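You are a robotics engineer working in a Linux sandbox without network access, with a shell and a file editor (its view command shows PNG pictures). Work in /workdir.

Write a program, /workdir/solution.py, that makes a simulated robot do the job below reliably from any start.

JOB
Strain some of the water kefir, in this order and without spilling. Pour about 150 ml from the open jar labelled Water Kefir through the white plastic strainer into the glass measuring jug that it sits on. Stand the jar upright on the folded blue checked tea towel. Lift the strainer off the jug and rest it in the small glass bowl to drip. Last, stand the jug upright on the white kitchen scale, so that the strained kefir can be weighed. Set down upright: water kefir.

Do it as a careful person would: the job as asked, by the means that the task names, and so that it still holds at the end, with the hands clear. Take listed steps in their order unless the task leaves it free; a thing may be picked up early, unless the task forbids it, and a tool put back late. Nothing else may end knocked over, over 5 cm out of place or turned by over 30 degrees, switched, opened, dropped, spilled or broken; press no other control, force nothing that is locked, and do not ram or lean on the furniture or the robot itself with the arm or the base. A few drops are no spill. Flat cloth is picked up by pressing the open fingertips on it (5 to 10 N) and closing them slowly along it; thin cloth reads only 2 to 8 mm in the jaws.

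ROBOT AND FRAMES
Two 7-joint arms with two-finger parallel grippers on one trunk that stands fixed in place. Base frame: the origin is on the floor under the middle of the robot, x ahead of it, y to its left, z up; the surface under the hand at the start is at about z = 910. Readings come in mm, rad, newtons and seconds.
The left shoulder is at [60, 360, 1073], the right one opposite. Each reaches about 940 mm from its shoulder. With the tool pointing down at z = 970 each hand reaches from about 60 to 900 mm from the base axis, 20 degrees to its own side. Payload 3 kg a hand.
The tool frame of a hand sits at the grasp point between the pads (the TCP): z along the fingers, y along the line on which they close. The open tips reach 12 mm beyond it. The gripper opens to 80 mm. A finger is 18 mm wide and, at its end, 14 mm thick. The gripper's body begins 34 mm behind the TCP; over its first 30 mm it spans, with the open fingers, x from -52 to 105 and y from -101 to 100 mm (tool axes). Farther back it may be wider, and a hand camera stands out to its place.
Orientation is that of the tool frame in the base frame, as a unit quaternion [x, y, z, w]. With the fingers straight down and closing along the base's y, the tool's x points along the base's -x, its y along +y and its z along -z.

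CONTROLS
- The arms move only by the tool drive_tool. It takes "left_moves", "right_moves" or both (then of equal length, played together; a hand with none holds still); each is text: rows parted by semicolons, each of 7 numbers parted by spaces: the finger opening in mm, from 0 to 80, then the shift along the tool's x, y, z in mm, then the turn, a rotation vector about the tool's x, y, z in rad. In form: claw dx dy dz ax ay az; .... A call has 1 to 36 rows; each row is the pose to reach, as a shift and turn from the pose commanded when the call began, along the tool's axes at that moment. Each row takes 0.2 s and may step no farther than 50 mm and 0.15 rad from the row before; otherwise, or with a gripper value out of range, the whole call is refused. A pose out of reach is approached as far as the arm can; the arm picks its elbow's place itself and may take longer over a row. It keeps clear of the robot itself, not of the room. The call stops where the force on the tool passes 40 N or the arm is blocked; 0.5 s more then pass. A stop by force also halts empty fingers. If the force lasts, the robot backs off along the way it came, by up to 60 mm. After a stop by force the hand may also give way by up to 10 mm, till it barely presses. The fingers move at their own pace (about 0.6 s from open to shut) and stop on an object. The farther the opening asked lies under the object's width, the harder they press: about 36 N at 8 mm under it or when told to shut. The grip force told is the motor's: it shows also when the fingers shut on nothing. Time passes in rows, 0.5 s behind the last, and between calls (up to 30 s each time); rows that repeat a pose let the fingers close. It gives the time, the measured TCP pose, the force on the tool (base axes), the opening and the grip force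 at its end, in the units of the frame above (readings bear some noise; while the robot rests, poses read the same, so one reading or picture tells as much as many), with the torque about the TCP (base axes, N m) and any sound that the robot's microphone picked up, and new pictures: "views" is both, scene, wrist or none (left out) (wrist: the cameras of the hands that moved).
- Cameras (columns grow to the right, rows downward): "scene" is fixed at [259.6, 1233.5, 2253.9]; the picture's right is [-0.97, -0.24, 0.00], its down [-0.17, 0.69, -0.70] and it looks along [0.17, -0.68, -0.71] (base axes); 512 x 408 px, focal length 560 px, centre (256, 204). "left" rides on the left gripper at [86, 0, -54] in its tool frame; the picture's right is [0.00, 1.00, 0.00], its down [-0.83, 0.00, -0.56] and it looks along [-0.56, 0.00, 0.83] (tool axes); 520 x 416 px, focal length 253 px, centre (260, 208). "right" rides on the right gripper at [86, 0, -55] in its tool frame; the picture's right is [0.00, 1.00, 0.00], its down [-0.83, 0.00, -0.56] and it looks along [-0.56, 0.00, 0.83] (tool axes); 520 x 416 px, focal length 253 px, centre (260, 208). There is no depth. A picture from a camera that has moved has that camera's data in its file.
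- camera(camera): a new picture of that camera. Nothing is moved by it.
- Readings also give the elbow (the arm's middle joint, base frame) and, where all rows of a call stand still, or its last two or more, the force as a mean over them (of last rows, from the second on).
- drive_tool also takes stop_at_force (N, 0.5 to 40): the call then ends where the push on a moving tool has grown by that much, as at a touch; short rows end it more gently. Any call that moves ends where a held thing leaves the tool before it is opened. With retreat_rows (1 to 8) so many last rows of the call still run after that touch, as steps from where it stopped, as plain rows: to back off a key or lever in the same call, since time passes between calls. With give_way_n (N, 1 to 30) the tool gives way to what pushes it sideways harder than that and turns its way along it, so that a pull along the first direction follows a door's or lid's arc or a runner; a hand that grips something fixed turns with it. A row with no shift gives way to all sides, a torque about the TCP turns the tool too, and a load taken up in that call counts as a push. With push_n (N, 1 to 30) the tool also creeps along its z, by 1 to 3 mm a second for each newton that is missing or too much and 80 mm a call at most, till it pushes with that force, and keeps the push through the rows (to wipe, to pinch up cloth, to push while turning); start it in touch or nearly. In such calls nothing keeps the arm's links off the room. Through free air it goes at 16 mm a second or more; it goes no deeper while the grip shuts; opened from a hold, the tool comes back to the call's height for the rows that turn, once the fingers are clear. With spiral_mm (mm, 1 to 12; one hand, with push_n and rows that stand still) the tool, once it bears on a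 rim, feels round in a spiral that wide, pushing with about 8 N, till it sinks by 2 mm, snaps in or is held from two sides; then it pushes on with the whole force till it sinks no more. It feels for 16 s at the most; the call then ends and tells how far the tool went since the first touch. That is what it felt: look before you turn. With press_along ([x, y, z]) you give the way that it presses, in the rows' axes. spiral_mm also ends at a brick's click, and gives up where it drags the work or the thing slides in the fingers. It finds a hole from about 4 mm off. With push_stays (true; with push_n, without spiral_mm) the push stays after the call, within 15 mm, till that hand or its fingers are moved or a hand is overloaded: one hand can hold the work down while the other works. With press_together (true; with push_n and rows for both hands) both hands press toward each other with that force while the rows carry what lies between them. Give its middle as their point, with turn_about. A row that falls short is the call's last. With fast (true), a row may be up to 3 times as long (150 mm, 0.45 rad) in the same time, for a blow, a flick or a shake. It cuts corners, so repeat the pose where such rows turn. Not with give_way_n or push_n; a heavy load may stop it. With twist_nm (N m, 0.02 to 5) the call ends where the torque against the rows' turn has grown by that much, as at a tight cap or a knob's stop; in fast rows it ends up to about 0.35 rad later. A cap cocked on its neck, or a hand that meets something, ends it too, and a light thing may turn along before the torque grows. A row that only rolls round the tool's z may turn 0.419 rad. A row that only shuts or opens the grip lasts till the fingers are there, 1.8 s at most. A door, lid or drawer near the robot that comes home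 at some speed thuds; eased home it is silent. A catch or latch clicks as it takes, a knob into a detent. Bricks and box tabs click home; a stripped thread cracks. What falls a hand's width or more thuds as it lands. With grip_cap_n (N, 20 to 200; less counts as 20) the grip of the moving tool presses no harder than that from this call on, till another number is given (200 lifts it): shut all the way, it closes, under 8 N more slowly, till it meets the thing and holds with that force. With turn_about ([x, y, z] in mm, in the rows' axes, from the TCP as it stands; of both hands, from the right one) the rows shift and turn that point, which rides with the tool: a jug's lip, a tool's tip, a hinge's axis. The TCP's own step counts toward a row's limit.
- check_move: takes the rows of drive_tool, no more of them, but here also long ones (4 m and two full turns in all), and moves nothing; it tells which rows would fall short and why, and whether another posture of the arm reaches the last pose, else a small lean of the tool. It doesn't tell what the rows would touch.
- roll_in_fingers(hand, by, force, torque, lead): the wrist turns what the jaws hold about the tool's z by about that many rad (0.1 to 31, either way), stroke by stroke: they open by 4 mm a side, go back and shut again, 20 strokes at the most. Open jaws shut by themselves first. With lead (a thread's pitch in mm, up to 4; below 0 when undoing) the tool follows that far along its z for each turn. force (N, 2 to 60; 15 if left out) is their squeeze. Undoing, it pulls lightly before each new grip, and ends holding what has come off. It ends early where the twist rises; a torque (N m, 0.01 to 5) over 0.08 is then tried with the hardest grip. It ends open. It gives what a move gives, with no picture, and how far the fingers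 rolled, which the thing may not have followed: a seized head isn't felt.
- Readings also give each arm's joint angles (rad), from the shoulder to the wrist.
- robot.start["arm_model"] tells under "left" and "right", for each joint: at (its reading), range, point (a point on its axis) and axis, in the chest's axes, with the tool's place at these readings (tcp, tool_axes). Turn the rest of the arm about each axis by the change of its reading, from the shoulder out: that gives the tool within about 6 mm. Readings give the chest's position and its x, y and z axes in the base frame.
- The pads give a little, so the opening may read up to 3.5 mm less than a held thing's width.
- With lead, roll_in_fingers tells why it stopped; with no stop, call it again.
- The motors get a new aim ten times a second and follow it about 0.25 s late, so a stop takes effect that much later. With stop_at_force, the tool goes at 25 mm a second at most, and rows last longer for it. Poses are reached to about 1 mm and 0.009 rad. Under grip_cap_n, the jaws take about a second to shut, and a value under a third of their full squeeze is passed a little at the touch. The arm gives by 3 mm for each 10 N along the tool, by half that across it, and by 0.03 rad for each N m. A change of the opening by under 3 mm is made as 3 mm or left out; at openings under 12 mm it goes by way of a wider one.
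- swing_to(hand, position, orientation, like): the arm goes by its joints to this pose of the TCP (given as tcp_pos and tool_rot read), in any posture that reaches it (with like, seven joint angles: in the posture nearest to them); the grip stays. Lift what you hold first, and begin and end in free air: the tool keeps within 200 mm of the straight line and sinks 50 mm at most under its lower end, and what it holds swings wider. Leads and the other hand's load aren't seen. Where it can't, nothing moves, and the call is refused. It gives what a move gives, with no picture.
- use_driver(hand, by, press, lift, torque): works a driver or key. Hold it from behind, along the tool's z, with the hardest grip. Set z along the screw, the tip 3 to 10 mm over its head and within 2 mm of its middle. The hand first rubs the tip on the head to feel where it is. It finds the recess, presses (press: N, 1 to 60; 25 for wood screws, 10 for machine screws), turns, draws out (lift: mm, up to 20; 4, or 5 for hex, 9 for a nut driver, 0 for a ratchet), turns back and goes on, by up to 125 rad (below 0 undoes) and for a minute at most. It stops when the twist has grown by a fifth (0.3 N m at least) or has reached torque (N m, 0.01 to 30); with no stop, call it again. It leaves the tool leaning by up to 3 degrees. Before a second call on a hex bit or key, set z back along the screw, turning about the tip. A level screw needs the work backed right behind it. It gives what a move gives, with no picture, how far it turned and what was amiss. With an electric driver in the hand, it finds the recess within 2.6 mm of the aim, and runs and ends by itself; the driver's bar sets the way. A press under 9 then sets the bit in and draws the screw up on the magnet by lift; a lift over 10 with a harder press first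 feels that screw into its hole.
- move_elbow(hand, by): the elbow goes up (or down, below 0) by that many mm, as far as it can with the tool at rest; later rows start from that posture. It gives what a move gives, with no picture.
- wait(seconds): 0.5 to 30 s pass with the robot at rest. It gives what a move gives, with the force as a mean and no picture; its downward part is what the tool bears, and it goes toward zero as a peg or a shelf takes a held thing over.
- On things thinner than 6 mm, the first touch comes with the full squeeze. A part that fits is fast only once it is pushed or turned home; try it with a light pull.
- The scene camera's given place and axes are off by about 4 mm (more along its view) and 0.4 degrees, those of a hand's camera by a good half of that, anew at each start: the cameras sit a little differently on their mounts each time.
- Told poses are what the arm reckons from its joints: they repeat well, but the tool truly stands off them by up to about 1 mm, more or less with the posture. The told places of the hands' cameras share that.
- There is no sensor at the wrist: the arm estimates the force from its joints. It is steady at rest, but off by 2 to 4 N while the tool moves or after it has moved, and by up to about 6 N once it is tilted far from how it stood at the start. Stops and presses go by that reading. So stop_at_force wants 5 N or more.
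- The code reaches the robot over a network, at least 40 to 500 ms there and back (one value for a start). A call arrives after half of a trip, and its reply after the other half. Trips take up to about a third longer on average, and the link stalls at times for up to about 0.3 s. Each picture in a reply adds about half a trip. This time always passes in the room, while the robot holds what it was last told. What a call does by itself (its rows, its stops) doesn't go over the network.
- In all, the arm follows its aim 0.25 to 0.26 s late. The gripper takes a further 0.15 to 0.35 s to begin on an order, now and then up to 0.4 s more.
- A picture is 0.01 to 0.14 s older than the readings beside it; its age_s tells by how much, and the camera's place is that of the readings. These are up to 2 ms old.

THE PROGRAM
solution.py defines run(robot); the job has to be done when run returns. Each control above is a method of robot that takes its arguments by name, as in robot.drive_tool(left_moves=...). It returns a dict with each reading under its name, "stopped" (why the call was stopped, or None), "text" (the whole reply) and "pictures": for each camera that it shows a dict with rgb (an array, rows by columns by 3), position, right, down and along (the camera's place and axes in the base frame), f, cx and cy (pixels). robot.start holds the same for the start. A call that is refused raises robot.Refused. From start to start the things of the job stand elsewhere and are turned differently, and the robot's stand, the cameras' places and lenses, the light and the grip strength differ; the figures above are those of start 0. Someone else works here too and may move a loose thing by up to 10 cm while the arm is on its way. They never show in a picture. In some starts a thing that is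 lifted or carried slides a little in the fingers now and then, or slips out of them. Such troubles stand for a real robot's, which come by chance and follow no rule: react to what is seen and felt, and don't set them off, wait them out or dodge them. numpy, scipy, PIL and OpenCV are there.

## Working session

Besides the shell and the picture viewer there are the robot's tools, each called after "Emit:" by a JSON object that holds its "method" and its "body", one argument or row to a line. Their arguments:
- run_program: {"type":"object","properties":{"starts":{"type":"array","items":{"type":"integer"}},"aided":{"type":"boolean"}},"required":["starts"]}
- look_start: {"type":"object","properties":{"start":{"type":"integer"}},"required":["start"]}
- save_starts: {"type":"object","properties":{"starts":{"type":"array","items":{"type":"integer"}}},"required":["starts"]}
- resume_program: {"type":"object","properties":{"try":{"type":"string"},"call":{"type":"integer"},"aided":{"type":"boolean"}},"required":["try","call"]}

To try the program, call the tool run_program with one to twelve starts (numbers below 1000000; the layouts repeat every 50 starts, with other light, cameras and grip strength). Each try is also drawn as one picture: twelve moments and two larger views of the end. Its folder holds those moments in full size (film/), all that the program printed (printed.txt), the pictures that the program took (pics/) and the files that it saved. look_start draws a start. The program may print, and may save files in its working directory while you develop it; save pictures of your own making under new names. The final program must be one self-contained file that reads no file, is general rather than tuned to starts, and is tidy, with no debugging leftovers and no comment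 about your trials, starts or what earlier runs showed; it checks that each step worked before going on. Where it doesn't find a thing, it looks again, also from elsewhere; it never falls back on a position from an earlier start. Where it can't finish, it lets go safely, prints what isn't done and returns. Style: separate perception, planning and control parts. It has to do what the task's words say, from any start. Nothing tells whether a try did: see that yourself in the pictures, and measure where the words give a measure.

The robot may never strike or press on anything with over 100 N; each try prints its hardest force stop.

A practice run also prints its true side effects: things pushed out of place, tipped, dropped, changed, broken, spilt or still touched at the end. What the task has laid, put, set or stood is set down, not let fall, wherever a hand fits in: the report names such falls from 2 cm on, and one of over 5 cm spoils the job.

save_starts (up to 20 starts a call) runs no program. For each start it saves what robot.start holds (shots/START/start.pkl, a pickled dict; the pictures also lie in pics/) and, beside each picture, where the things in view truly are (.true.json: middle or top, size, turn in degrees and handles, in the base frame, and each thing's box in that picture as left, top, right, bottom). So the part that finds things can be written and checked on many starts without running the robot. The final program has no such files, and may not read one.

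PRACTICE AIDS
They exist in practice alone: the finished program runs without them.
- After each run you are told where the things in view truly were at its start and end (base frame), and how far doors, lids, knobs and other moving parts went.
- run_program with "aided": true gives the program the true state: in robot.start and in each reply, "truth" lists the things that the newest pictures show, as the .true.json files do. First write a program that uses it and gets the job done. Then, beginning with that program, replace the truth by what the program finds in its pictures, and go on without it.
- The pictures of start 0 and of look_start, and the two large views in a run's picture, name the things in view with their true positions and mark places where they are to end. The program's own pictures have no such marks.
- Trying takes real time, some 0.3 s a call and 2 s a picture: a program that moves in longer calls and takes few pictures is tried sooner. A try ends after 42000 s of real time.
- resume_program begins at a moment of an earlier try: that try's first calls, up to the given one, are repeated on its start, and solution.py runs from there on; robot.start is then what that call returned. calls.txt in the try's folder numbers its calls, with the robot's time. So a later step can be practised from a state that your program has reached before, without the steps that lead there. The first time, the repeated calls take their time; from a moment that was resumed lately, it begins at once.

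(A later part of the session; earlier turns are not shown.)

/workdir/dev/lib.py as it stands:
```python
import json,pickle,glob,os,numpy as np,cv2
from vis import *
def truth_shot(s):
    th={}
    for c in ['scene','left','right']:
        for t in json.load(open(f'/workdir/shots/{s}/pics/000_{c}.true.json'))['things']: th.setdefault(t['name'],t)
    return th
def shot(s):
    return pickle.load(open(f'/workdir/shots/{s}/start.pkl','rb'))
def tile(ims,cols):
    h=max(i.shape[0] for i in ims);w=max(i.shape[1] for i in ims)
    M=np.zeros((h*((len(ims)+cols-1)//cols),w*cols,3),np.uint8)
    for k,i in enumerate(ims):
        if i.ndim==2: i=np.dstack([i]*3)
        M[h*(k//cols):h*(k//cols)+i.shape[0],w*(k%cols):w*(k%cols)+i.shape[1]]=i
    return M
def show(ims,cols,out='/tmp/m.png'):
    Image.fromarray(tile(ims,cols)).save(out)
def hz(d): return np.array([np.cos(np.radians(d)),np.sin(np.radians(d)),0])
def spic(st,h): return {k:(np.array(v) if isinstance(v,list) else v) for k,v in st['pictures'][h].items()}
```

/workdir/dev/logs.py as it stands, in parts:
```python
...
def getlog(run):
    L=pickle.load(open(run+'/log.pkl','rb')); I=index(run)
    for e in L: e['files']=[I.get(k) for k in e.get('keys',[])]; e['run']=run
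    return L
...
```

```bash
cd /workdir/dev; cat src/a_common.py src/c_planning.py
```

```text
"""Strain about 150 ml of water kefir and put the jar, the strainer and the jug in their places.

The jar is wider than the jaws, so the right hand takes it by the neck. To pour, it tips the jar
over the closed fingertips of the left hand, whose camera reads the level in the jug meanwhile.
Lengths are in mm and angles in degrees; a pose is a position and a rotation matrix (base frame).
"""
from collections import namedtuple
from itertools import cycle, dropwhile, islice

import cv2
import numpy as np
from scipy.ndimage import gaussian_filter1d, maximum_filter
from scipy.optimize import minimize
from scipy.spatial.transform import Rotation

# ======================================================================================
# The things of the job, and geometry
# ======================================================================================

COUNTER = 910.0
WORK_AREA = (170.0, 920.0, -620.0, 620.0)          # x from, x to, y from, y to
TARGET_ML = 150.0

JAR_RADIUS, JAR_HEIGHT, JAR_NECK_RADIUS = 47.0, 168.0, 39.3
JUG_RADIUS, JUG_HEIGHT, JUG_HANDLE_REACH = 61.0, 96.0, 108.0
BOWL_RADIUS, BOWL_HEIGHT = 54.0, 59.0
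STRAINER_RADIUS, STRAINER_TAB_REACH, STRAINER_REACH = 50.0, 61.0, 168.0
STRAINER_ABOVE_RIM = 7.0                           # its top, over the rim that it rests on
TOWEL_SIDE, TOWEL_HEIGHT = 161.0, 17.0
SCALE_LENGTH, SCALE_WIDTH, SCALE_HEIGHT = 220.0, 170.0, 18.0
PAN_OFFSET = 18.0                                  # from the scale's middle, away from the display
HEIGHTS = {"jar": JAR_HEIGHT, "jug": JUG_HEIGHT, "strainer": 36.0}

UP = np.array([0.0, 0.0, 1.0])
FINGERS_DOWN = np.diag([-1.0, 1.0, -1.0])

Pose = namedtuple("Pose", "pos rot")
Found = namedtuple("Found", "pos yaw score")       # pos is the middle of the thing's top


def heading(azimuth):
    """The level unit vector of this azimuth."""
    angle = np.radians(azimuth)
    return np.array([np.cos(angle), np.sin(angle), 0.0])


def headings(azimuths):
    return np.array([heading(azimuth) for azimuth in azimuths])


def azimuth_of(vector):
    return float(np.degrees(np.arctan2(vector[1], vector[0])))


def angle_between(first, second):
    return abs((first - second + 180.0) % 360.0 - 180.0)


def distance(first, second):
    """Distance as seen from above."""
    return float(np.hypot(first[0] - second[0], first[1] - second[1]))


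def at_height(point, z):
    return np.array([point[0], point[1], z], float)


def turn(axis, angle):
    return Rotation.from_rotvec(np.asarray(axis, float) * np.radians(angle)).as_matrix()


def leaned(azimuth, lean):
    """Fingers pointing towards azimuth, `lean` off straight down, with the camera behind them."""
    return turn(UP, azimuth) @ turn([0, 1, 0], -lean) @ FINGERS_DOWN


def shifted(pose, shift):
    return Pose(pose.pos + shift, pose.rot)


def backed_off(pose, length):
    return shifted(pose, -length * pose.rot[:, 2])


def between(start, end, part):
    spin = Rotation.from_matrix(start.rot.T @ end.rot).as_rotvec()
    return Pose(start.pos + part * (end.pos - start.pos), start.rot @ Rotation.from_rotvec(part * spin).as_matrix())


# ======================================================================================
# Planning: each planner lists ways to do a move, the best first
# ======================================================================================

CAMERA_IN_TOOL = np.array([86.0, 0.0, -54.5])
SHOULDERS = {"left": np.array([60.0, 360.0, 1073.0]), "right": np.array([60.0, -360.0, 1073.0])}

FREE_HEIGHT = 1200.0                               # from here on, a hand passes over everything
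HOVER = 26.0                                       # a glass is carried this far over what is under it

NECK_GRIP_LEAN, NECK_GRIP_DEPTH = 45.0, 4.5        # the TCP lies this far under the jar's rim
HANDLE_GRIP_RADIUS, HANDLE_GRIP_DEPTH = 83.0, 4.0
RIM_GRIP_RADIUS, RIM_GRIP_DEPTH, JUG_FLARE = 53.6, 28.0, 6.0
SLID_JUG_SAG = 32.0                                # how much lower the jug hangs by its rim


def side_of(hand):
    return 1.0 if hand == "left" else -1.0


def outwards(hand, point):
    return azimuth_of(point - SHOULDERS[hand])


def around(azimuth, most, step=15.0):
    """Azimuths in the order of their distance from this one."""
    offsets = np.arange(-most, most + step / 2, step)
    return [azimuth + offset for offset in sorted(offsets, key=abs)]


def park_pose(hand):
    return Pose(np.array([340.0, 520.0 * side_of(hand), 1300.0]), FINGERS_DOWN)


def ways_up(hand, pose):
    """Paths from low down to the free height, the farther drawn in the less the arm has to stretch."""
    inwards = -heading(outwards(hand, pose.pos))
    for length in (0.0, 50.0, 100.0, 160.0):
        above = shifted(pose, min(60.0, FREE_HEIGHT - pose.pos[2]) * UP + 0.2 * length * inwards)
        yield [above, Pose(at_height(pose.pos + length * inwards, FREE_HEIGHT), pose.rot)]


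def approach(grip):
    """The way to a grip, along the fingers: where it is looked at, where the hand slows, and the grip."""
    return [backed_off(grip, 140.0), backed_off(grip, 42.0), grip]


def view_pose(target, azimuth, back, height):
    """The camera `back` from the target and `height` over it, the target well clear of the fingers."""
    rot = leaned(azimuth, np.degrees(np.arctan2(back, height)) - 20.0)
    return Pose(target - back * heading(azimuth) + height * UP - rot @ CAMERA_IN_TOOL, rot)


def survey_poses(hand, shift):
    stations = ((370.0, 120.0, 130.0), (630.0, 120.0, 130.0), (760.0, 140.0, 230.0), (600.0, 340.0, 130.0))
    return [view_pose(np.array([x + shift, (y + shift) * side_of(hand), COUNTER]), 0.0, back, 450.0)
            for x, y, back in stations]


def close_views(hand, target, height):
    """Pairs of poses that look down on the target from either side."""
    for back in (20.0, 60.0, 110.0, 170.0):
        for azimuth in around(outwards(hand, target), 30.0, 30.0):
            aside = 35.0 * heading(azimuth + 90)
            pose = view_pose(target, azimuth, back, height)
            yield [shifted(pose, aside), shifted(pose, -aside)]


def hand_spine(pose):
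    """Points along the hand, from the fingers to the wrist, and its camera."""
    return np.array([pose.pos - k * pose.rot[:, 2] for k in (0.0, 70.0, 140.0, 210.0)]
                    + [pose.pos + pose.rot @ CAMERA_IN_TOOL])


def watch_poses(hand, target, back, height, busy):
    """Poses that look at the target from the hand's own side, away from the poses of the other hand."""
    taken = np.vstack([hand_spine(pose) for pose in busy])
    for farther in (0.0, 70.0, 140.0, 210.0):
        for azimuth in around(-90.0 * side_of(hand), 45.0):
            pose = view_pose(target, azimuth, back + farther, height)
            if np.linalg.norm(hand_spine(pose)[:, None] - taken, axis=2).min() > 190.0:
                yield [pose]


def clearance(points, obstacles):
    """The least gap, seen from above, between points and obstacles."""
    return min((distance(point, centre) - radius for point in points for centre, radius, _ in obstacles),
               default=np.inf)


def footprint(name, thing):
    """Obstacles (centre, radius, top) that cover a thing."""
    circles = {"jar": [(0, 0, JAR_RADIUS)],
               "bowl": [(0, 0, BOWL_RADIUS)],
               "jug": [(0, 0, JUG_RADIUS), (JUG_HANDLE_REACH - 20, 0, 22), (-55, 0, 18)],
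               "strainer": [(0, 0, STRAINER_TAB_REACH)] + [(along, 0, 16) for along in (80, 105, 130, 155)],
               "scale": [(along, across, 66) for along in (-55, 0, 55) for across in (-30, 30)],
               "towel": [(0, 0, 100)]}[name]
    return [(thing.pos + along * heading(thing.yaw) + across * heading(thing.yaw + 90), radius, thing.pos[2])
            for along, across, radius in circles]


def feet_in_hand(name, thing, grip):
    """The circles (centre in the tool frame, radius) of a held thing's footprint, at the height of its foot."""
    return [(grip.rot.T @ (centre - HEIGHTS[name] * UP - grip.pos), radius)
            for centre, radius, _ in footprint(name, thing)]


def carry_path(start, end, feet, obstacles, sag=0.0):
    """Up, across and down with a glass: low where the way is free, else over all that is in it."""
    way = [between(start, end, part) for part in np.linspace(0.0, 1.0, 30)]
    swept = [(pose.pos + pose.rot @ foot, radius, None) for pose in way for foot, radius in feet]
    under = [top for centre, radius, top in obstacles if clearance([centre], swept) < radius + 20.0]
    z = max([COUNTER + SCALE_HEIGHT, *under]) + HOVER + sag - (start.rot @ feet[0][0])[2]
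    return [Pose(at_height(start.pos, z), start.rot), Pose(at_height(end.pos, z), end.rot), end]


# ---- The jar ----------------------------------------------------------------------------

def neck_grip(rim, azimuth):
    return Pose(rim - NECK_GRIP_DEPTH * UP - heading(azimuth), leaned(azimuth, NECK_GRIP_LEAN))


def rim_in_grip(pose):
    return pose.pos + NECK_GRIP_DEPTH * UP + heading(azimuth_of(pose.rot[:, 2]))


def neck_approach(rim, azimuth):
    """Above the jar, level with its neck but short of it, and round the neck."""
    grip = neck_grip(rim, azimuth)
    short = shifted(grip, -38.0 * heading(azimuth))
    return [shifted(short, 100.0 * UP - 20.0 * heading(azimuth)), short, grip]


class Pour:
    """The jar tips towards `azimuth`, about the point where it lies on the other hand's fingertips.

    The fingers hold the neck slantwise, which keeps them out of the stream. They then can't stop
    the jar from swinging between them, so the prop meets its side square to that swing.
    """

    def __init__(self, strainer, azimuth):
        self.strainer = strainer
        self.axis = heading(azimuth + 90)
        self.grip_azimuth = azimuth + 45
        rim_from_pivot = 138.0 * UP - JAR_RADIUS * heading(azimuth + 48)
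        lip_from_pivot = rim_from_pivot + 38.0 * heading(azimuth)
        lip = strainer + 25.0 * heading(azimuth) + 50.0 * UP     # the stream falls back from the lip
        self.pivot = lip - turn(self.axis, 72.0) @ lip_from_pivot
        self.rim = self.pivot + rim_from_pivot
        rot = leaned(azimuth - 62, 70.0)
        prop = Pose(self.pivot - rot @ np.array([-9.0, -13.0, 12.0]), rot)
        self.prop_approach = [shifted(backed_off(prop, 50.0), 150.0 * UP), backed_off(prop, 30.0), prop]

    def holder(self, tilt):
        upright, tip = neck_grip(self.rim, self.grip_azimuth), turn(self.axis, tilt)
        return Pose(self.pivot + tip @ (upright.pos - self.pivot), tip @ upright.rot)

    def tilt_of(self, pose):
        return np.degrees(Rotation.from_matrix(pose.rot @ self.holder(0.0).rot.T).magnitude())

    def tipping(self, start, end, step):
        return [self.holder(tilt) for tilt in np.linspace(start, end, int(abs(end - start) / step) + 2)[1:]]

    def gap(self, obstacles):
        """The room for the prop's camera, which hangs low, and for standing the jar down here."""
        cameras = [pose.pos + pose.rot @ CAMERA_IN_TOOL for pose in self.prop_approach]
        return min(clearance(cameras, obstacles) - 22.0, clearance([self.rim], obstacles) - JAR_RADIUS)


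def pours(strainer, obstacles):
    ways = [Pour(strainer, azimuth) for azimuth in around(-36.0, 60.0, 4.0)]
    return [way for way in ways if way.gap(obstacles) > 8.0]


# A trickle clings to the glass and splashes, so the jar is either pouring briskly or not at all.
FIRST_TILT, LAST_TILT, TILT_STEP, TILT_BACK = 56.0, 86.0, 2.2, 8.0
ML_PER_DEGREE, BRISK_ML_PER_SECOND, CLOSE_ENOUGH_ML = 21.0, 25.0, 9.0
WEIR = 0.0055                                      # the flow, over the square of what stands above the lip
ROW_SECONDS = 0.2


def outflow(tilts, brim):
    """The millilitres that these tilts, one a row, pour from a jar that runs over at the tilt `brim`."""
    poured = 0.0
    for tilt in tilts:
        excess = max(ML_PER_DEGREE * (tilt - brim) - poured, 0.0)
        poured += excess - excess / (1.0 + WEIR * excess * ROW_SECONDS)
    return poured


def brim_after(tilts, poured):
    """The tilt at which the jar runs over now that these tilts have poured so much."""
    return min(np.arange(FIRST_TILT - 20.0, LAST_TILT, 0.05),
               key=lambda brim: abs(outflow(tilts, brim) - poured)) + poured / ML_PER_DEGREE


def dip(start, brim, amount):
    """The tilts, one a row, of a brisk dip of the jar that pours this amount."""
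    rows = max(2, int(amount / BRISK_ML_PER_SECOND / ROW_SECONDS))

    def tilts(over):
        first, last = np.minimum(brim + over + np.array([0.0, 0.8 * amount / ML_PER_DEGREE]), LAST_TILT)
        return np.concatenate([np.linspace(start, first, 4)[1:-1], np.linspace(first, last, rows),
                               np.linspace(last, last - TILT_BACK, 4)[1:]])

    return min(map(tilts, np.arange(0.0, 6.0, 0.05)), key=lambda way: abs(outflow(way, brim) - amount))


# ---- The strainer -----------------------------------------------------------------------

# How the fingers stand on the handle: towards its end (0) or towards the cup (180), how far they
# lean that way, and how far sideways.
Hold = namedtuple("Hold", "towards lean roll")
CARRYING_HOLDS = [Hold(0, 18, 0), Hold(0, 24, 0), Hold(0, 30, 0), Hold(180, 20, 0), Hold(180, 35, 0)]
SWINGING_HOLDS = [Hold(0, lean, roll) for roll in (0, 15, -15) for lean in (18, 5)] + CARRYING_HOLDS[1:]


def handle_grip(top, yaw, hold):
    return Pose(top + HANDLE_GRIP_RADIUS * heading(yaw) - HANDLE_GRIP_DEPTH * UP,
                turn(heading(yaw), hold.roll) @ leaned(yaw + hold.towards, hold.lean))


def handle_swings(strainer, towards):
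    """(hold, angle) by which to swing the handle round to an azimuth, or else part of the way."""
    sweep = (towards - strainer.yaw + 180.0) % 360.0 - 180.0
    angles = [sweep + slack for slack in around(0.0, 40.0, 20.0)] + [sweep / 2, sweep / 4]
    return [(hold, angle) for angle in angles for hold in SWINGING_HOLDS]


def swing_path(strainer, hold, angle):
    return [handle_grip(strainer.pos, strainer.yaw + part, hold)
            for part in np.linspace(0.0, angle, int(abs(angle) / 8.0) + 2)]


def handle_yaws_in_bowl(bowl, obstacles):
    """Directions for the handle, on the robot's side of the bowl, by the room they leave the hand."""
    def room(yaw):
        hand = [bowl + 70.0 * heading(yaw) + s * heading(yaw + 90) for s in (-90.0, 0.0, 90.0)]
        return min(clearance([*hand, bowl + 120.0 * heading(yaw), bowl + 160.0 * heading(yaw)], obstacles), 70.0)
    return sorted(around(-130.0, 60.0, 10.0), key=room, reverse=True)


# ---- The jug ----------------------------------------------------------------------------

def rim_grip(rim, azimuth, sense):
    """A pinch on the jug's wall at this azimuth, the camera on one side of it or the other."""
    return Pose(rim + RIM_GRIP_RADIUS * heading(azimuth) - RIM_GRIP_DEPTH * UP,
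                turn(heading(azimuth + 90), JUG_FLARE) @ leaned(azimuth + 90.0 * sense, 0.0))


def rim_grips(hand, jug):
    """(azimuth, sense) of pinches that keep off the handle and the spout, the nearest first."""
    ways = [(jug.yaw + side * offset, sense)
            for side in (1, -1) for offset in (90.0, 105.0, 75.0, 120.0) for sense in (1, -1)]
    ahead = outwards(hand, jug.pos)
    return sorted(ways, key=lambda way: (angle_between(way[0], ahead + 180) > 90,
                                         angle_between(way[0] + 90.0 * way[1], ahead) > 90))


def jug_spins(rim, yaw, obstacles):
    """Angles by which to turn the jug on its way, first those that leave its handle room."""
    return sorted(around(0.0, 105.0),
                  key=lambda spin: clearance([rim + JUG_HANDLE_REACH * heading(yaw + spin)], obstacles) < 40.0)


def pan_of(scale):
    return scale.pos + PAN_OFFSET * heading(scale.yaw)
```

```bash
cd /workdir/dev; cat src/b_perception.py src/b2_things.py; cat src/z_harness.py; cat mk.sh; cat logs.py
```

```text
# ======================================================================================
# Perception
# ======================================================================================

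FINGERTIP_DROP = 0.27        # in a hand's picture the fingers begin this far below the middle, over f


def ramp(value, low, high):
    return np.clip((value - low) / (high - low), 0.0, 1.0)


def blur(image, sigma):
    return cv2.GaussianBlur(image, (0, 0), sigma)


class View:
    """A hand camera's picture, with its colours judged against those of the counter."""

    def __init__(self, picture):
        self.position = np.array(picture["position"], float)
        self.axes = np.array([picture[name] for name in ("right", "down", "along")], float)
        self.focal = picture["f"]
        self.centre = np.array([picture["cx"], picture["cy"]], float) - 0.5
        self.free_rows = int(self.centre[1] + FINGERTIP_DROP * self.focal)
        rgb = np.asarray(picture["rgb"], np.float32)[..., :3]
        self.light = np.log(rgb.mean(axis=2) + 8)
        red, green, blue = np.moveaxis(np.log(blur(rgb, 0.7) + 8), 2, 0)
        self.amber = red - (green + blue) / 2
        counter = Plan(WORK_AREA, COUNTER, 10.0).points
        cools, seen = self.sample(blue - red, counter)
        bare = seen & (cools <= np.percentile(cools[seen], 70))
        cool = blue - red - np.median(cools[bare])
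        bright = blue - np.median(self.sample(blue, counter)[0][bare])
        pale, deep_blue = ramp(cool, 0.2, 0.38), ramp(cool, 0.7, 0.9)
        self.white = pale * ramp(bright, 0.1, 0.4) * (1 - deep_blue)
        self.checked = pale * ramp(blur(deep_blue, 6.0), 0.05, 0.2)

    def pixels(self, points):
        local = (np.asarray(points, np.float32) - self.position) @ self.axes.T
        depth = np.maximum(local[..., 2:], 1.0)
        return (self.centre + self.focal * local[..., :2] / depth).astype(np.float32)

    def sample(self, image, points):
        """The image's values at a 2D array of 3D points, and where these are in sight above the fingers."""
        column, row = np.moveaxis(self.pixels(points), -1, 0)
        seen = (column >= 0) & (column <= image.shape[1] - 1) & (row >= 0)
        seen &= row <= self.free_rows - 1
        values = cv2.remap(image, column, row, cv2.INTER_LINEAR, borderMode=cv2.BORDER_REPLICATE)
        return values, seen


class Plan:
    """A level grid of points at one height, onto which pictures are rectified."""

    def __init__(self, area, z, cell, margin=0.0):
        self.cell = cell
        x = np.arange(area[0] - margin, area[1] + margin, cell)
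        y = np.arange(area[2] - margin, area[3] + margin, cell)
        self.points = np.stack(np.broadcast_arrays(x[None, :], y[:, None], z), -1).astype(np.float32)

    def best(self, scores):
        """The point with the highest score, where `scores` leaves out an even border."""
        border = (np.array(self.points.shape[:2]) - scores.shape) // 2
        index = np.unravel_index(np.argmax(scores), scores.shape)
        return self.points[tuple(border + index)].astype(float), float(scores[index])


def area_around(point, reach):
    return point[0] - reach, point[0] + reach, point[1] - reach, point[1] + reach


def polish(score, start, steps):
    """Climb to the nearest peak of score(parameters)."""
    start = np.asarray(start, float)
    simplex = np.vstack([start, start + np.diag(steps)])
    result = minimize(lambda guess: -score(guess), start, method="Nelder-Mead",
                      options=dict(initial_simplex=simplex, xatol=0.05, fatol=1e-4, maxfev=250))
    return result.x, -result.fun


# ---- Glass: from above, a rim shows as a dark ring and the kefir as a dark disc ---------

def dark_line(inside, on, outside):
    """How clearly `on` is darker than both of its sides, from -0.5 to 1."""
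    return np.clip((np.minimum(inside, outside) - on) / 0.25, -0.5, 1.0)


def dark_inside(inside, _, outside):
    return np.clip((outside - inside) / 0.3, -1.0, 1.0)


Ring = namedtuple("Ring", "radius half_width drop contrast")   # it lies `drop` under the thing's top
JAR_RIM = Ring(38.3, 2.5, 0.0, dark_line)
BOWL_RIM = Ring(52.0, 5.0, 6.0, dark_line)
JUG_RIM = Ring(58.0, 5.0, 4.0, dark_line)
KEFIR_IN_JUG = Ring(47.0, 5.0, 64.0, dark_inside)
SPOKES = headings(np.arange(0, 360, 5.0))
VIEWS_DIFFER = 3.5                                 # by so much two views may put one thing apart


def ring_scores(view, ring, plan):
    """How well the ring shows about each point of the plan, but for a border."""
    reach = int((ring.radius + ring.half_width) / plan.cell) + 2
    shape = np.array(plan.points.shape[:2]) - 2 * reach

    def window(image, offset):
        column, row = reach + np.round(offset[:2] / plan.cell).astype(int)
        return image[row:row + shape[0], column:column + shape[1]]

    light, seen = view.sample(view.light, plan.points)
    light = blur(light, 0.2 * ring.half_width / plan.cell + 0.2)
    total = np.zeros(shape, np.float32)
    for spoke in SPOKES:
        sides = [window(light, spoke * (ring.radius + k * ring.half_width)) for k in (-1, 0, 1)]
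        total += window(seen, spoke * ring.radius) * ring.contrast(*sides)
    return total / len(SPOKES)


def find_ring(views, ring, area, z):
    """Two views have to agree, as a wider ring lower down would look the same in one."""
    plan = Plan(area, z - ring.drop, ring.half_width / 2.5, ring.radius + 10)
    scores = np.array([ring_scores(view, ring, plan) for view in views])
    slack = 2 * int(round(VIEWS_DIFFER / plan.cell)) + 1
    agreed = np.sort(maximum_filter(scores, (1, slack, slack)), axis=0)[-2:].min(axis=0)
    rough, score = plan.best(agreed + 0.01 * scores.sum(axis=0))
    radii = ring.radius + ring.half_width * np.array([-1.0, 0.0, 1.0])
    dense = headings(np.arange(0, 360, 2.0))

    def fit(guess):
        points = at_height(guess, rough[2]) + (radii + guess[2])[:, None, None] * dense
        sampled = [view.sample(view.light, points) for view in views]
        return sum(np.mean(ring.contrast(*(light / 2)) * seen.all(axis=0)) for light, seen in sampled)

    best, _ = polish(fit, [rough[0], rough[1], 0.0], [0.8, 0.8, 0.5])
    return Found(at_height(best, z), 0.0, score)


# ---- White and blue things: their outline is matched at their own height ---------------

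def strainer_depth(along, across):
    """How far a point lies inside the strainer's outline (handle along +); negative outside."""
    across = np.abs(across)
    cup = STRAINER_RADIUS - np.hypot(along, across)
    tab = np.minimum.reduce([22 - across, along + STRAINER_TAB_REACH, -along])
    half_width = np.interp(along, [45, 60, 85, 160], [22, 13, 10, 13])
    handle = np.minimum.reduce([half_width - across, STRAINER_REACH - along, along])
    return np.maximum.reduce([cup, tab, handle])


def scale_depth(along, across):
    return np.minimum(SCALE_LENGTH / 2 - np.abs(along), SCALE_WIDTH / 2 - np.abs(across))


def towel_depth(along, across):
    return TOWEL_SIDE / 2 - np.maximum(np.abs(along), np.abs(across))


Outline = namedtuple("Outline", "depth reach band drop yaws colour")
STRAINER = Outline(strainer_depth, STRAINER_REACH, 10.0, 0.0, np.arange(0, 360, 6.0), "white")
SCALE = Outline(scale_depth, 140.0, 20.0, 0.0, np.arange(0, 180, 6.0), "white")
TOWEL = Outline(towel_depth, 115.0, 20.0, TOWEL_HEIGHT / 2, np.arange(0, 90, 6.0), "checked")


def outline_weights(outline, along, across):
    """Weights that sum to +1 over a band inside the outline and to -2 over one around it."""
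    depth = outline.depth(along, across)
    inside = (depth > 0) & (depth < outline.band)
    around = (depth <= 0) & (depth > -outline.band)
    return (inside / inside.sum() - 2 * around / around.sum()).astype(np.float32)


def mosaic(views, colour, points):
    """The share of a colour at these points, mostly as the views from straight above have it."""
    total, weight = 0.0, 0.0
    for view in views:
        share, seen = view.sample(getattr(view, colour), points)
        rays = view.position - points
        trust = seen * (rays[..., 2] / np.linalg.norm(rays, axis=2)) ** 8
        total, weight = total + trust * share, weight + trust
    return (total / np.maximum(weight, 1e-9)).astype(np.float32)


def find_outline(views, outline, area, z, cell=3.0):
    size = np.ceil((outline.reach + outline.band) / cell) * cell
    plan = Plan(area, z - outline.drop, cell, size)
    evidence = mosaic(views, outline.colour, plan.points)
    x, y = np.meshgrid(*[np.arange(-size, size + cell / 2, cell)] * 2)
    matches = []
    for yaw in outline.yaws:
        cos, sin, _ = heading(yaw)
        weights = outline_weights(outline, x * cos + y * sin, y * cos - x * sin)
        matches.append((*plan.best(cv2.matchTemplate(evidence, weights, cv2.TM_CCORR)), yaw))
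    rough, _, yaw = max(matches, key=lambda match: match[1])

    along, across = np.meshgrid(*[np.arange(-size, size, 1.5)] * 2)
    weights = outline_weights(outline, along, across)
    used = weights != 0
    local = np.stack([along[used], across[used], np.zeros(used.sum())], -1)[None]

    def fit(guess):
        points = at_height(guess, rough[2]) + local @ turn(UP, guess[2]).T
        return float(mosaic(views, outline.colour, points)[0] @ weights[used])

    best, score = polish(fit, [rough[0], rough[1], yaw], [2.0, 2.0, 2.0])
    return Found(at_height(best, z), float(best[2]), score)

# ---- One finder for each thing: views, an area and the height of its top ---------------

def find_jar(views, area, z):
    return find_ring(views, JAR_RIM, area, z)


def find_bowl(views, area, z):
    return find_ring(views, BOWL_RIM, area, z)


def find_jug(views, area, z):
    """The kefir tells the jug, the faint rim its exact place, and the white around it that it is on the scale."""
    kefir = find_ring(views, KEFIR_IN_JUG, area, z)
    rim = find_ring(views, JUG_RIM, area_around(kefir.pos, 8.0), z).pos
    about_foot = rim - JUG_HEIGHT * UP + np.array([60.0, 68.0, 76.0])[:, None, None] * SPOKES
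    on_white = np.mean([view.sample(view.white, about_foot)[0] for view in views]) > 0.35
    right_height = on_white == (z > COUNTER + JUG_HEIGHT + SCALE_HEIGHT / 2)
    return Found(rim, find_jug_handle(views, rim), kefir.score * right_height)


def find_strainer(views, area, z):
    return find_outline(views, STRAINER, area, z)


def find_towel(views, area, z):
    return find_outline(views, TOWEL, area, z)


def find_scale(views, area, z):
    """The scale, its yaw pointing away from the end that has the display and the key."""
    scale = find_outline(views, SCALE, area, z)
    end = np.mgrid[72:98:2.0, -30:60:2.0, 0:1].reshape(3, -1).T[None] * [-1.0, -1.0, 0.0]

    def marks(yaw):
        sampled = [view.sample(view.light, scale.pos + end @ turn(UP, yaw).T) for view in views]
        return max((light[seen].std() for light, seen in sampled if seen.all()), default=0.0)

    return scale._replace(yaw=max((scale.yaw, scale.yaw + 180.0), key=marks))


def find_jug_handle(views, centre):
    """The azimuth of the jug's handle, whose thick glass takes the amber out of the counter behind it."""
    azimuths = np.arange(0.0, 360.0, 2.0)
    points = centre - 5.0 * UP + np.arange(74.0, 106.0, 2.0)[:, None, None] * headings(azimuths)
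    total, count = 0.0, 0.0
    for view in views:
        amber, seen = view.sample(view.amber, points)
        seen &= view.sample(blur(view.white, 2.0), points)[0] < 0.1
        total, count = total + (np.median(amber) - amber) * seen, count + seen
    grey = total.sum(axis=0) / np.maximum(count.sum(axis=0), 0.7 * count.sum(axis=0).max() + 1)
    return float(azimuths[np.argmax(gaussian_filter1d(grey, 2.5, mode="wrap"))])


# ---- The jar's neck, from the side ------------------------------------------------------

LEAST_NECK_SCORE = 0.3


def find_neck(view, expected):
    """The jar's rim near this place, seen from just below: the outermost thin dark arc."""
    thin = blur(view.light, 3.0) - blur(view.light, 0.8)
    line, busy = np.clip(thin / 0.1, -1.0, 1.0), np.clip(np.abs(thin) / 0.1, 0.0, 1.0)
    ahead = azimuth_of(expected - view.position)
    axes = turn(UP, ahead)
    arc = expected + JAR_RIM.radius * headings(ahead + np.arange(110.0, 251.0, 2.0))

    def fit(shifts):
        points = arc + (np.atleast_2d(shifts) @ axes.T)[:, None]
        beyond = sum(view.sample(busy, points + up * UP)[0] for up in (3.0, 5.0)) / 2
        return (view.sample(line, points)[0] - beyond).mean(axis=1)

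    grid = np.mgrid[-12:13:2.0, -10:10.1:1.0, -16:6:0.5].reshape(3, -1).T
    shift, score = polish(lambda guess: fit(guess)[0], grid[np.argmax(fit(grid))], [1.5, 0.6, 0.4])
    return Found(expected + axes @ shift, 0.0, score)


def rim_sag(view, expected):
    """How far the rim of the held jar lies under its expected place, or None if it can't be made out."""
    neck = find_neck(view, expected)
    if neck.score < LEAST_NECK_SCORE:
        return None
    reach, found = (distance(view.position, centre) - JAR_RIM.radius for centre in (expected, neck.pos))
    return expected[2] - view.position[2] - (neck.pos[2] - view.position[2]) * reach / found


def middle_between_edges(view, centre, across, heights, reach, outside):
    """How far along `across` from centre lies the middle of two upright edges that are a neck's width apart.

    outside is 1 where it is lighter beyond the edges and -1 where it is darker.
    """
    edges = []
    for side in (-1.0, 1.0):
        offsets = side * (JAR_NECK_RADIUS + np.arange(-reach, reach, 0.2))
        points = centre + heights[:, None, None] * UP + offsets[:, None] * across
        rise = outside * gaussian_filter1d(np.median(view.sample(view.light, points)[0], axis=0), 2.0, order=1)
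        edges.append(offsets[np.argmax(rise)])
    return np.mean(edges)


def neck_off_centre(view, rim, tool):
    """How far the neck lies along the tool's y from the middle of the open pads, both in one picture."""
    across = tool.rot[:, 1]
    neck = middle_between_edges(view, rim, across, np.arange(-18.0, -2.0, 0.5), 4.0, 1.0)
    pads = middle_between_edges(view, backed_off(tool, -9.0).pos, across, np.arange(0.0, 8.0, 0.5), 8.0, -1.0)
    return (rim - tool.pos) @ across + neck - pads


# ---- The level in the jug, from the side ------------------------------------------------

def read_level(view, empty, centre):
    """The millilitres in the jug, against a view of it empty; 0 while there is too little to tell.

    The kefir shows as a band that lacks blue, and the floor under it as a thin dark line.
    """
    step = 0.25
    heights = np.arange(-6.0, 60.0, step)
    sides = headings(azimuth_of(view.position - centre) + np.arange(-30.0, 30.0, 0.6))
    wall = at_height(centre, COUNTER) + heights[:, None, None] * UP + (47.0 + 0.094 * heights)[:, None, None] * sides

    def profile(source, image):
        return np.median(source.sample(image, wall)[0], axis=1)

    light = profile(view, view.light)
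    floor = np.argmax(gaussian_filter1d(light, 0.4 / step, order=1) * (np.abs(heights - 9.0) < 9.0))
    lack = (profile(view, view.amber - 0.5 * view.light) - profile(empty, empty.amber - 0.5 * empty.light))
    lack -= np.median(lack[heights > 50.0])
    gain = np.cumsum(lack[floor:] - 0.25)
    if gain.max() - gain[:np.argmax(gain) + 1].min() < 0.5 / step:
        return 0.0
    return max(0.0, 6.76 * step * np.argmax(gain) - 8.0)


# The finder, the least score that counts, the heights at which the thing's top may be (first
# that at the start, then that at the end) and how far above it a close look is taken.
Search = namedtuple("Search", "finder least heights range")
SEARCHES = {
    "jar": Search(find_jar, 0.2, COUNTER + JAR_HEIGHT + np.array([0.0, TOWEL_HEIGHT]), 210.0),
    "jug": Search(find_jug, 0.45, COUNTER + JUG_HEIGHT + np.array([0.0, SCALE_HEIGHT]), 230.0),
    "strainer": Search(find_strainer, 0.35, COUNTER + STRAINER_ABOVE_RIM + np.array([JUG_HEIGHT, BOWL_HEIGHT]), 260.0),
    "bowl": Search(find_bowl, 0.22, [COUNTER + BOWL_HEIGHT], 270.0),
    "towel": Search(find_towel, 0.25, [COUNTER + TOWEL_HEIGHT], 380.0),
    "scale": Search(find_scale, 0.47, [COUNTER + SCALE_HEIGHT], 380.0),
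}


def find(name, views, area, heights=None):
    """The thing's best match at any of these heights, or None."""
    search = SEARCHES[name]
    found = max((search.finder(views, area, z) for z in (search.heights if heights is None else heights)),
                key=lambda match: match.score)
    return found if found.score >= search.least else None


# ---------------------------------------------------------------- practice harness
import pickle, traceback
USE_TRUTH = True
LOG=[]; KNOWN={}
NAMES={'jar':'water kefir jar','bowl':'small glass bowl','jug':'glass measuring jug','strainer':'white plastic strainer','towel':'folded tea towel','scale':'kitchen scale'}
class Spy:
    def __init__(s,r): s.r=r; s.start=r.start; s.Refused=r.Refused; s.upd(r.start); s.t=0
    def upd(s,rep,n=None,k=None):
        for t in rep.get('truth') or []: KNOWN[t['name']]=t
        s.t=rep.get('t',getattr(s,'t',0))
        if rep.get('stopped'): LOG.append(dict(call='stop',t=s.t,text=rep['stopped']))
        if n in('drive_tool','swing_to','wait'): LOG.append(dict(call='read',n=n,by=[f.name for f in traceback.extract_stack()][-8:-2],**{a:b for a,b in rep.items() if a not in('pictures','truth')}))
        return rep
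    def __getattr__(s,n):
        f=getattr(s.r,n)
        return lambda **k: s.upd(f(**k),n,k)
_vi=View.__init__
def _init(self,p):
    _vi(self,p); self.key=int(np.asarray(p['rgb'],np.int64).sum())
View.__init__=_init
def true_of(name):
    t=KNOWN.get(NAMES[name])
    if not t: return None
    c=np.array(t['centre'],float); y=t.get('yaw',0)
    if name=='strainer': c-=53.5*heading(y)
    if name=='jug': c-=17*heading(y)
    if name=='scale': y+=90
    return c,y
_find=find
def find(name,views,area,heights=None):
    r=_find(name,views,area,heights); tr=true_of(name); by=traceback.extract_stack()[-2].name
    LOG.append(dict(call=name,keys=[v.key for v in views],area=area,heights=heights,res=r and tuple(r),truth=tr,t=SPY.t,by={'has_moved':'watch','<dictcomp>':'survey'}.get(by,by),raw=KNOWN.get(NAMES[name])))
    if USE_TRUTH and tr:
        z=tr[0][2]+{'jar':84,'bowl':30,'jug':48,'strainer':17,'towel':9,'scale':9}[name]
        return Found(at_height(tr[0],min(SEARCHES[name].heights,key=lambda h:abs(h-z))),tr[1],1.0)
    return r
_rl=read_level
def read_level(v,e,c):
    r=_rl(v,e,c); LOG.append(dict(call='level',keys=[v.key,e.key],centre=c,res=r,t=SPY.t,jar=KNOWN.get(NAMES['jar']),hand=tuple(JOB.right.pose),by=traceback.extract_stack()[-3].name)); return r
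_fn=find_neck
def find_neck(v,e,*a,**k):
    r=_fn(v,e,*a,**k); LOG.append(dict(call='neck',keys=[v.key],expected=e,res=tuple(r),truth=true_of('jar'),t=SPY.t,hand=tuple(JOB.right.measured),cmd=tuple(JOB.right.pose),by=traceback.extract_stack()[-2].name)); return r
def note(what,hand):
    if not KNOWN or not hand.load: return
    name=hand.load; v=hand.look()
    t=KNOWN.get(NAMES[name]); rel=t and np.round(hand.measured.rot.T@(np.array(t['centre'])-hand.measured.pos),1)
    LOG.append(dict(call='note',what=what,name=name,keys=[v.key],rel=rel,truth=t,w=hand.width,hand=tuple(hand.measured),cmd=tuple(hand.pose),t=SPY.t))
def wrap(cls,n,before,after,hand):
    f=getattr(cls,n)
    def g(self,*a,**k):
        if before: note(before,hand(self))
        r=f(self,*a,**k)
        if after: note(after,hand(self))
        return r
    setattr(cls,n,g)
wrap(Hand,'grasp',None,'closed',lambda s:s); wrap(Hand,'set_down','over',None,lambda s:s); wrap(Job,'dose','propped','back',lambda s:s.right)
_ji=Job.__init__
def _jinit(self,r):
    global JOB
    _ji(self,r); JOB=self
Job.__init__=_jinit
_run=run
def run(robot):
    global SPY
    SPY=Spy(robot)
    try: _run(SPY)
    except Exception as e: print('EXC',SPY.t,repr(e),[(f.name,f.lineno) for f in traceback.extract_tb(e.__traceback__)][2:])
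    finally: pickle.dump(LOG,open('log.pkl','wb'))
#!/bin/sh
cd /workdir/dev/src
cat a_common.py b_perception.py b2_things.py c_planning.py d_control.py > ../final.py
case "$1" in
 final) cp ../final.py /workdir/solution.py;;
 truth) cat ../final.py z_harness.py > /workdir/solution.py;;
 log) (cat ../final.py; sed 's/^USE_TRUTH = True/USE_TRUTH = False/' z_harness.py) > /workdir/solution.py;;
esac
python3 -m py_compile /workdir/solution.py
import pickle,glob,os,sys,numpy as np
from vis import load
_idx={}
def index(run):
    if run not in _idx:
        f=run+'/idx.pkl'
        if not os.path.exists(f):
            d={}
            for p in sorted(glob.glob(run+'/pics/*.png')): d[int(load(p)['rgb'].astype(np.int64).sum())]=p
            pickle.dump(d,open(f,'wb'))
        _idx[run]=pickle.load(open(f,'rb'))
    return _idx[run]
def getlog(run):
    L=pickle.load(open(run+'/log.pkl','rb')); I=index(run)
    for e in L: e['files']=[I.get(k) for k in e.get('keys',[])]; e['run']=run
    return L
def runs(pat): return [r for r in sorted(glob.glob('/workdir/runs/'+pat)) if os.path.exists(r+'/log.pkl')]
def G():
    g={}; exec(compile(open('/workdir/dev/final.py').read(),'final.py','exec'),g); return g
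if __name__=='__main__':
    for r in runs(sys.argv[1]):
        print(r[14:])
        for e in getlog(r):
            c=e['call']; fs=[os.path.basename(f)[:-4] if f else None for f in e['files']]
            if c=='stop': print(' stop %.0f'%e['t'],e['text'][:80])
            elif c=='note': print(' note %.0f'%e['t'],e['what'],e['name'],e['rel'],e['w'],e['truth'] and e['truth'].get('tilt'),fs[0])
            elif c=='level': print(' L%.0f/%s'%(e['res'],e['jar'] and e['jar']['tilt']),end='')
            elif c in('neck','read'): pass
            else:
                tr=e['truth']; r_=e['res']
                print(' %s %.0f %s'%(c,e['t'],e['by']),'none' if not r_ else (np.round(r_[0][:2]-tr[0][:2],1),int(r_[0][2]),int(r_[1]-tr[1]) if c in('strainer','scale') else '',round(r_[2],2)) if tr else 'notruth',fs[0])
```

```bash
cd /workdir; ls; ls -d tries/* runs/* 2>/dev/null | tail -20; cat dev/t17.py; cat dev/disp.py; cat dev/ev.py
```

```text
__pycache__
dev
pics
runs
shots
solution.py
start0
runs/015_start12
runs/016_start10
runs/016_start11
runs/016_start17
runs/016_start2
runs/016_start24
runs/016_start3
runs/016_start5
runs/016_start7
runs/017_start0
runs/017_start24
runs/017_start3
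runs/017_start7
runs/018_start2
runs/019_start13
runs/019_start16
runs/019_start23
runs/019_start27
runs/019_start4
runs/019_start6
import sys
from logs import *
from lib import *
name,by=sys.argv[1:3]; sc=float(sys.argv[3])
ims=[]
for r in [x for p in sys.argv[4:] for x in runs(p)]:
    es=[e for e in getlog(r) if (e['call']==name and e.get('by') in by.split(',')) or (name=='note' and e.get('what') in by.split(','))]
    for e in es[:1]:
        im=cv2.resize(load(e['files'][0])['rgb'],None,fx=sc,fy=sc,interpolation=cv2.INTER_AREA)
        cv2.putText(im,r[14:].replace('start','')+' '+e.get('by',e.get('what')),(2,10),0,.4,(255,0,255)); ims.append(im)
show(ims,int(3/sc))
import sys
from logs import *
from lib import *
ims=[]
for r in [x for p in sys.argv[1:] for x in runs(p)]:
    L=getlog(r); sc=[e for e in L if e['call']=='scale' and (e['truth'] or e['res'])]
    last=[e for e in L if e['call'] in('display',)] or [e for e in L if e['call']=='jug']
    if not sc or not last: continue
    s=sc[-1]['truth'] or sc[-1]['res']; c=np.r_[s[0][:2],928]; y=s[1]
    row=[ortho(load(f),c-85*hz(y),hz(y-90),hz(y),(-45,45),(-22,22),0.6) for f in last[-1]['files'][:2]]
    im=np.vstack(row+row)[:2*row[0].shape[0]].copy(); cv2.putText(im,r[14:].replace('start',''),(2,10),0,.4,(255,0,255)); ims.append(im)
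show(ims,min(6,len(ims)))
from logs import *
from lib import *
from multiprocessing import Pool
from collections import defaultdict
g=G(); V=lambda f:g['View'](load(f))
HALF={'jar':84,'bowl':30,'jug':48,'strainer':17,'towel':9,'scale':9}
def one(e):
    S=g['SEARCHES'][e['call']]; g['SEARCHES'][e['call']]=S._replace(least=-9)
    r=g['find'](e['call'],[V(f) for f in e['files']],e['area'],e['heights']); g['SEARCHES'][e['call']]=S
    tr=e['truth']; tr=(tr[0]-3.5*hz(tr[1]),tr[1]) if e['call']=='strainer' and e['run'][14:17]<'019' else tr; d=r.pos-tr[0]-[0,0,HALF[e['call']]]; per={'towel':90,'jar':1e-3,'bowl':1e-3}.get(e['call'],360)
    return e,d,(r.yaw-tr[1]+per/2)%per-per/2,r.score
if __name__=='__main__':
    names=sys.argv[1].split(','); E=[e for p in sys.argv[2:] for r in runs(p) for e in getlog(r) if e['call'] in HALF and (e['call'] in names or names==['all']) and e['truth'] and all(e['files']) and e['files']]
    R=defaultdict(list)
    with Pool(2) as P:
        for e,d,y,sc in P.imap(one,E): R[e['call'],e['by']].append((np.hypot(*d[:2]),d,y,sc,e))
    for k in sorted(R):
        a=R[k]; D=np.array([x[1] for x in a]); n=np.array([x[0] for x in a]); sc=np.array([x[3] for x in a]); y=np.array([x[2] for x in a])
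        print(*k,len(a),'bias',np.round(np.median(D,0)[:2],1),'err %.1f/%.1f'%(np.median(n),n.max()),'yaw %.0f..%.0f'%(y.min(),y.max()),'score %.2f/%.2f'%(sc.min(),np.median(sc)),'badz',int((np.abs(D[:,2])>8).sum()),[(x[4]['run'][14:].replace('start',''),int(x[4]['t']),int(x[0])) for x in a if x[0]>(9 if k[1]!='survey' else 15)][:6])
```

```bash
cd /workdir/dev; export OMP_NUM_THREADS=1; python3 logs.py 019_start16; python3 - <<'E'
from logs import *
L=getlog('/workdir/runs/019_start16')
for e in L:
    if e['call']=='read' and (e['t']>285):
        print('%.1f'%e['t'],e['n'],'/'.join(e['by'][-5:-1]),'R',np.round(e['right_tcp_pos']),e['right_width'],np.round(e['right_force']),'elb',np.round(e['right_elbow']),(e['stopped'] or '')[:70])
E
cat /workdir/runs/019_start16/printed.txt; ls /workdir/runs/019_start16
```

```text
019_start16
 jar 28 survey (array([0.1, 2.8]), 1078, '', 0.65) 005_left
 strainer 28 survey (array([0.6, 1.9]), 1013, 358, np.float64(0.71)) 005_left
 bowl 28 survey (array([1.1, 2.5]), 969, '', 0.55) 005_left
 towel 28 survey (array([-1.2,  3.4]), 927, '', np.float64(0.84)) 005_left
 scale 28 survey (array([1.7, 1.8]), 928, 0, np.float64(0.9)) 005_left
 strainer 39 locate (array([-0.6,  1.4]), 1013, 359, np.float64(0.85)) 040_right
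 jar 44 locate (array([-0.8,  0.5]), 1078, '', 0.78) 048_right
 jar 48 confirm (array([1. , 0.6]), 1078, '', 0.55) 054_right
 note 58 closed jar [54.9 -0.  57.6] 78.0 0 061_right
 strainer 65 confirm (array([1.2, 1.3]), 1013, 358, np.float64(0.51)) 067_right
 note 75 propped jar [55.5  0.7 58.5] 78.0 0 073_right
 L0/53 L0/56 L0/58 L0/60 L0/62 L0/65 L0/67 L0/69 L0/71 L78/74 L61/66 L70/66 L70/66 L141/70 L141/70 L141/70 L151/70 L151/70 L151/70 note 121 back jar [60.  -0.1 64.8] 77.5 1 123_right
 note 130 over jar [60.  -0.1 64.8] 77.5 1 131_right
 stop 142 stopped in row 17 (right hand): the force on the tool changed by as much as was 
 towel 158 locate (array([-2.1,  2.1]), 927, '', np.float64(0.83)) 145_right
 jar 164 locate (array([-0.8,  1. ]), 1078, '', 0.64) 153_right
 jar 168 confirm (array([-0.3,  0.4]), 1078, '', 0.4) 159_right
 note 179 closed jar [50.1 -1.  62.9] 78.0 0 165_right
 towel 194 watch (array([-2. , -1.8]), 927, '', np.float64(0.58)) 180_left
 note 194 over jar [49.8 -0.5 62.3] 78.0 0 181_right
 stop 199 stopped in row 20 (right hand): the force on the tool changed by as much as was 
 jar 214 locate (array([-0.8,  0.5]), 1095, '', 0.64) 192_right
 bowl 221 locate (array([-0.3,  2.5]), 969, '', 0.84) 199_left
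 strainer 228 locate (array([1.4, 1.6]), 1013, 359, np.float64(0.86)) 212_left
 strainer 231 confirm (array([1.3, 1.8]), 1013, 359, np.float64(0.66)) 218_left
 note 238 closed strainer [31.4  0.8  3.1] 19.2 0 222_left
 bowl 251 watch (array([-1.5,  0.1]), 969, '', 0.42) 230_right
 note 254 over strainer [28.   0.6  9.1] 19.0 6 232_left
 strainer 275 locate (array([-0.2,  1.7]), 976, 359, np.float64(0.83)) 244_left
 scale 281 locate (array([1.4, 1.5]), 928, 0, np.float64(0.91)) 251_left
 jug 291 locate (array([1.1, 1.9]), 1006, '', np.float64(0.87)) 261_right
 jug 293 confirm (array([-3.9,  2.2]), 1006, '', np.float64(0.71)) 266_right
 note 300 closed jug [-15.1 -48.2  29.1] 6.8 0 270_right
 stop 306 stopped in row 12 (right hand): the held thing left the tool; the commanded pose
 scale 319 locate (array([1.5, 1.6]), 928, 0, np.float64(0.91)) 282_left
 jug 330 locate (array([1.6, 2.5]), 1006, '', np.float64(0.68)) 295_right
 jug 333 confirm (array([-0.7,  1.1]), 1006, '', np.float64(0.79)) 300_right
 note 340 closed jug [-16.2 -49.2  23.6] 6.2 0 305_right
 scale 358 watch (array([ 0.6, -3.1]), 928, 0, np.float64(0.63)) 316_left
 note 358 over jug [-16.8 -47.9  24.7] 6.0 3 317_right
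 stop 362 stopped in row 16 (right hand): the force on the tool changed by as much as was 
 stop 374 stopped in row 1 (right hand): the arm was blocked (upper arm on something outsi
 jug 390 locate (array([-3.5, -0.8]), 1024, '', np.float64(0.75)) 337_right
289.3 drive_tool locate/close_look/look_from/move R [ 647.   43. 1176.] 80.1 [-2.  0.  0.] elb [ 289. -203. 1245.] 
290.9 drive_tool locate/close_look/look_from/move R [ 684.  -17. 1176.] 80.1 [-3.  1.  1.] elb [ 304. -225. 1243.] 
293.4 drive_tool bring/carry_jug/pick_jug/move R [ 590.   37. 1120.] 40.0 [-3. -0. -1.] elb [ 199. -255. 1349.] 
295.7 drive_tool bring/carry_jug/pick_jug/move R [ 598.   33. 1022.] 40.0 [-2.  2. -1.] elb [ 214. -244. 1336.] 
298.1 drive_tool carry_jug/pick_jug/reach_in/feel_towards R [603.  30. 980.] 40.0 [-1.  2. -1.] elb [ 226. -237. 1326.] 
300.2 drive_tool carry_jug/pick_jug/g/grasp R [603.  30. 981.] 6.8 [-1. -2.  3.] elb [ 224. -237. 1327.] 
302.6 drive_tool bring/carry_jug/pick_jug/move R [ 603.   30. 1009.] 6.0 [-2. -2. -8.] elb [ 219. -242. 1333.] 
305.5 drive_tool carry_jug/hover_over/fly/move R [ 495.  120. 1074.] 0.0 [-1. -0. -0.] elb [ 176. -236. 1352.] stopped in row 12 (right hand): the held thing left the tool; the comm
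307.5 drive_tool clear_hands/try_to/park/withdraw R [ 495.  120. 1073.] 40.0 [-1.  0. -2.] elb [ 176. -236. 1352.] 
309.9 drive_tool try_to/park/withdraw/move R [ 490.  122. 1119.] 40.0 [-3. -1. -0.] elb [ 170. -240. 1356.] 
311.5 drive_tool try_to/park/withdraw/move R [ 491.  123. 1200.] 40.0 [-0.  1.  0.] elb [ 171. -238. 1355.] 
314.0 swing_to <lambda>/attempt/clear_hands/try_to R [ 340. -520. 1300.] 40.0 [-2.  0. -2.] elb [ -99. -430. 1349.] 
317.1 drive_tool locate/close_look/look_from/move R [ 340. -519. 1300.] 40.0 [-1.  2.  1.] elb [ -99. -430. 1350.] 
318.8 drive_tool locate/close_look/look_from/move R [ 340. -519. 1300.] 40.0 [-1.  1. -1.] elb [ -99. -430. 1350.] 
321.5 swing_to carry_jug/pick_jug/locate/close_look R [ 340. -519. 1300.] 40.0 [-2.  0. -1.] elb [ -99. -430. 1350.] 
328.1 drive_tool locate/close_look/look_from/move R [ 505.  107. 1283.] 40.0 [-1.  1. -1.] elb [ 180. -245. 1354.] 
329.7 drive_tool locate/close_look/look_from/move R [ 553.   55. 1284.] 40.0 [ 0.  2. -2.] elb [ 191. -259. 1354.] 
332.6 drive_tool bring/carry_jug/pick_jug/move R [ 477.  118. 1115.] 40.0 [ 0.  0. -3.] elb [ 167. -249. 1361.] 
335.0 drive_tool bring/carry_jug/pick_jug/move R [ 486.  112. 1017.] 40.0 [-2. -1.  1.] elb [ 186. -238. 1349.] 
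337.6 drive_tool carry_jug/pick_jug/reach_in/feel_towards R [490. 110. 976.] 40.0 [ 1.  0. -0.] elb [ 197. -230. 1340.] 
339.8 drive_tool carry_jug/pick_jug/g/grasp R [490. 110. 976.] 6.2 [-0. -2. -0.] elb [ 196. -230. 1340.] 
342.1 drive_tool bring/carry_jug/pick_jug/move R [ 490.  110. 1003.] 6.0 [-2.  1. -6.] elb [ 190. -236. 1346.] 
344.8 drive_tool carry_jug/hover_over/fly/move R [ 424.  172. 1068.] 6.0 [-0. -0. -8.] elb [ 169. -226. 1350.] 
346.1 drive_tool carry_jug/hover_over/fly/move R [ 398.  195. 1066.] 6.0 [-1.  0. -9.] elb [ 167. -215. 1345.] 
348.1 drive_tool carry_jug/hover_over/fly/move R [ 373.  220. 1067.] 6.0 [-1.  1. -7.] elb [ 162. -202. 1340.] 
350.5 drive_tool carry_jug/hover_over/fly/move R [ 278.  308. 1067.] 6.0 [-1. -0. -7.] elb [ 151. -147. 1303.] 
352.0 drive_tool carry_jug/hover_over/fly/move R [ 278.  307. 1019.] 6.0 [-1.  0. -8.] elb [ 156. -143. 1298.] 
358.1 drive_tool hover_over/has_moved/look_from/move R [ 277.  307. 1019.] 6.0 [-1.  1. -9.] elb [ 156. -143. 1298.] 
362.5 drive_tool carry_jug/g/set_down/feel_towards R [277. 307. 998.] 6.0 [-3. -1. -6.] elb [ 158. -140. 1294.] stopped in row 16 (right hand): the force on the tool changed by as mu
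364.6 drive_tool bring/carry_jug/g/set_down R [278. 307. 998.] 40.0 [-3.  0. -0.] elb [ 158. -140. 1293.] 
367.5 swing_to <lambda>/bring/locate/close_look R [277. 307. 998.] 40.0 [-2.  1.  0.] elb [ 158. -140. 1294.] 
368.9 drive_tool bring/locate/close_look/withdraw R [278. 307. 998.] 40.0 [-2.  1.  0.] elb [ 158. -140. 1293.] 
371.1 drive_tool locate/close_look/withdraw/move R [ 273.  310. 1043.] 40.0 [-0.  1. -1.] elb [ 153. -144. 1300.] 
374.1 drive_tool locate/close_look/withdraw/move R [ 275.  309. 1045.] 40.0 [-1.  1. -2.] elb [ 285. -151. 1184.] stopped in row 1 (right hand): the arm was blocked (upper arm on somet
376.4 drive_tool try_to/park/withdraw/move R [ 273.  309. 1199.] 40.0 [-1. -1. -3.] elb [ 200. -116. 1239.] 
380.5 swing_to <lambda>/attempt/clear_hands/try_to R [ 340. -520. 1300.] 40.0 [1. 0. 1.] elb [ -99. -431. 1349.] 
388.1 drive_tool locate/close_look/look_from/move R [ 286.  275. 1211.] 40.0 [-1.  0. -2.] elb [ 150. -202. 1344.] 
389.9 drive_tool locate/close_look/look_from/move R [ 352.  248. 1211.] 40.0 [-1.  1. -2.] elb [ 165. -211. 1344.] 
393.6 swing_to run/run/clear_hands/try_to R [ 341. -519. 1300.] 40.0 [-2.  1.  0.] elb [ -98. -432. 1350.] 
Setback: the jar has slid in the fingers
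Setback: the jug slipped out of the fingers
Setback: the right hand was held up: stopped in row 1 (right hand): the arm was blocked (upper arm on something outside); the commanded pose is now the measured one
The jug holds about 151 ml. Done.
calls.txt
film
film.png
idx.pkl
log.pkl
pics
printed.txt
solution.py
```

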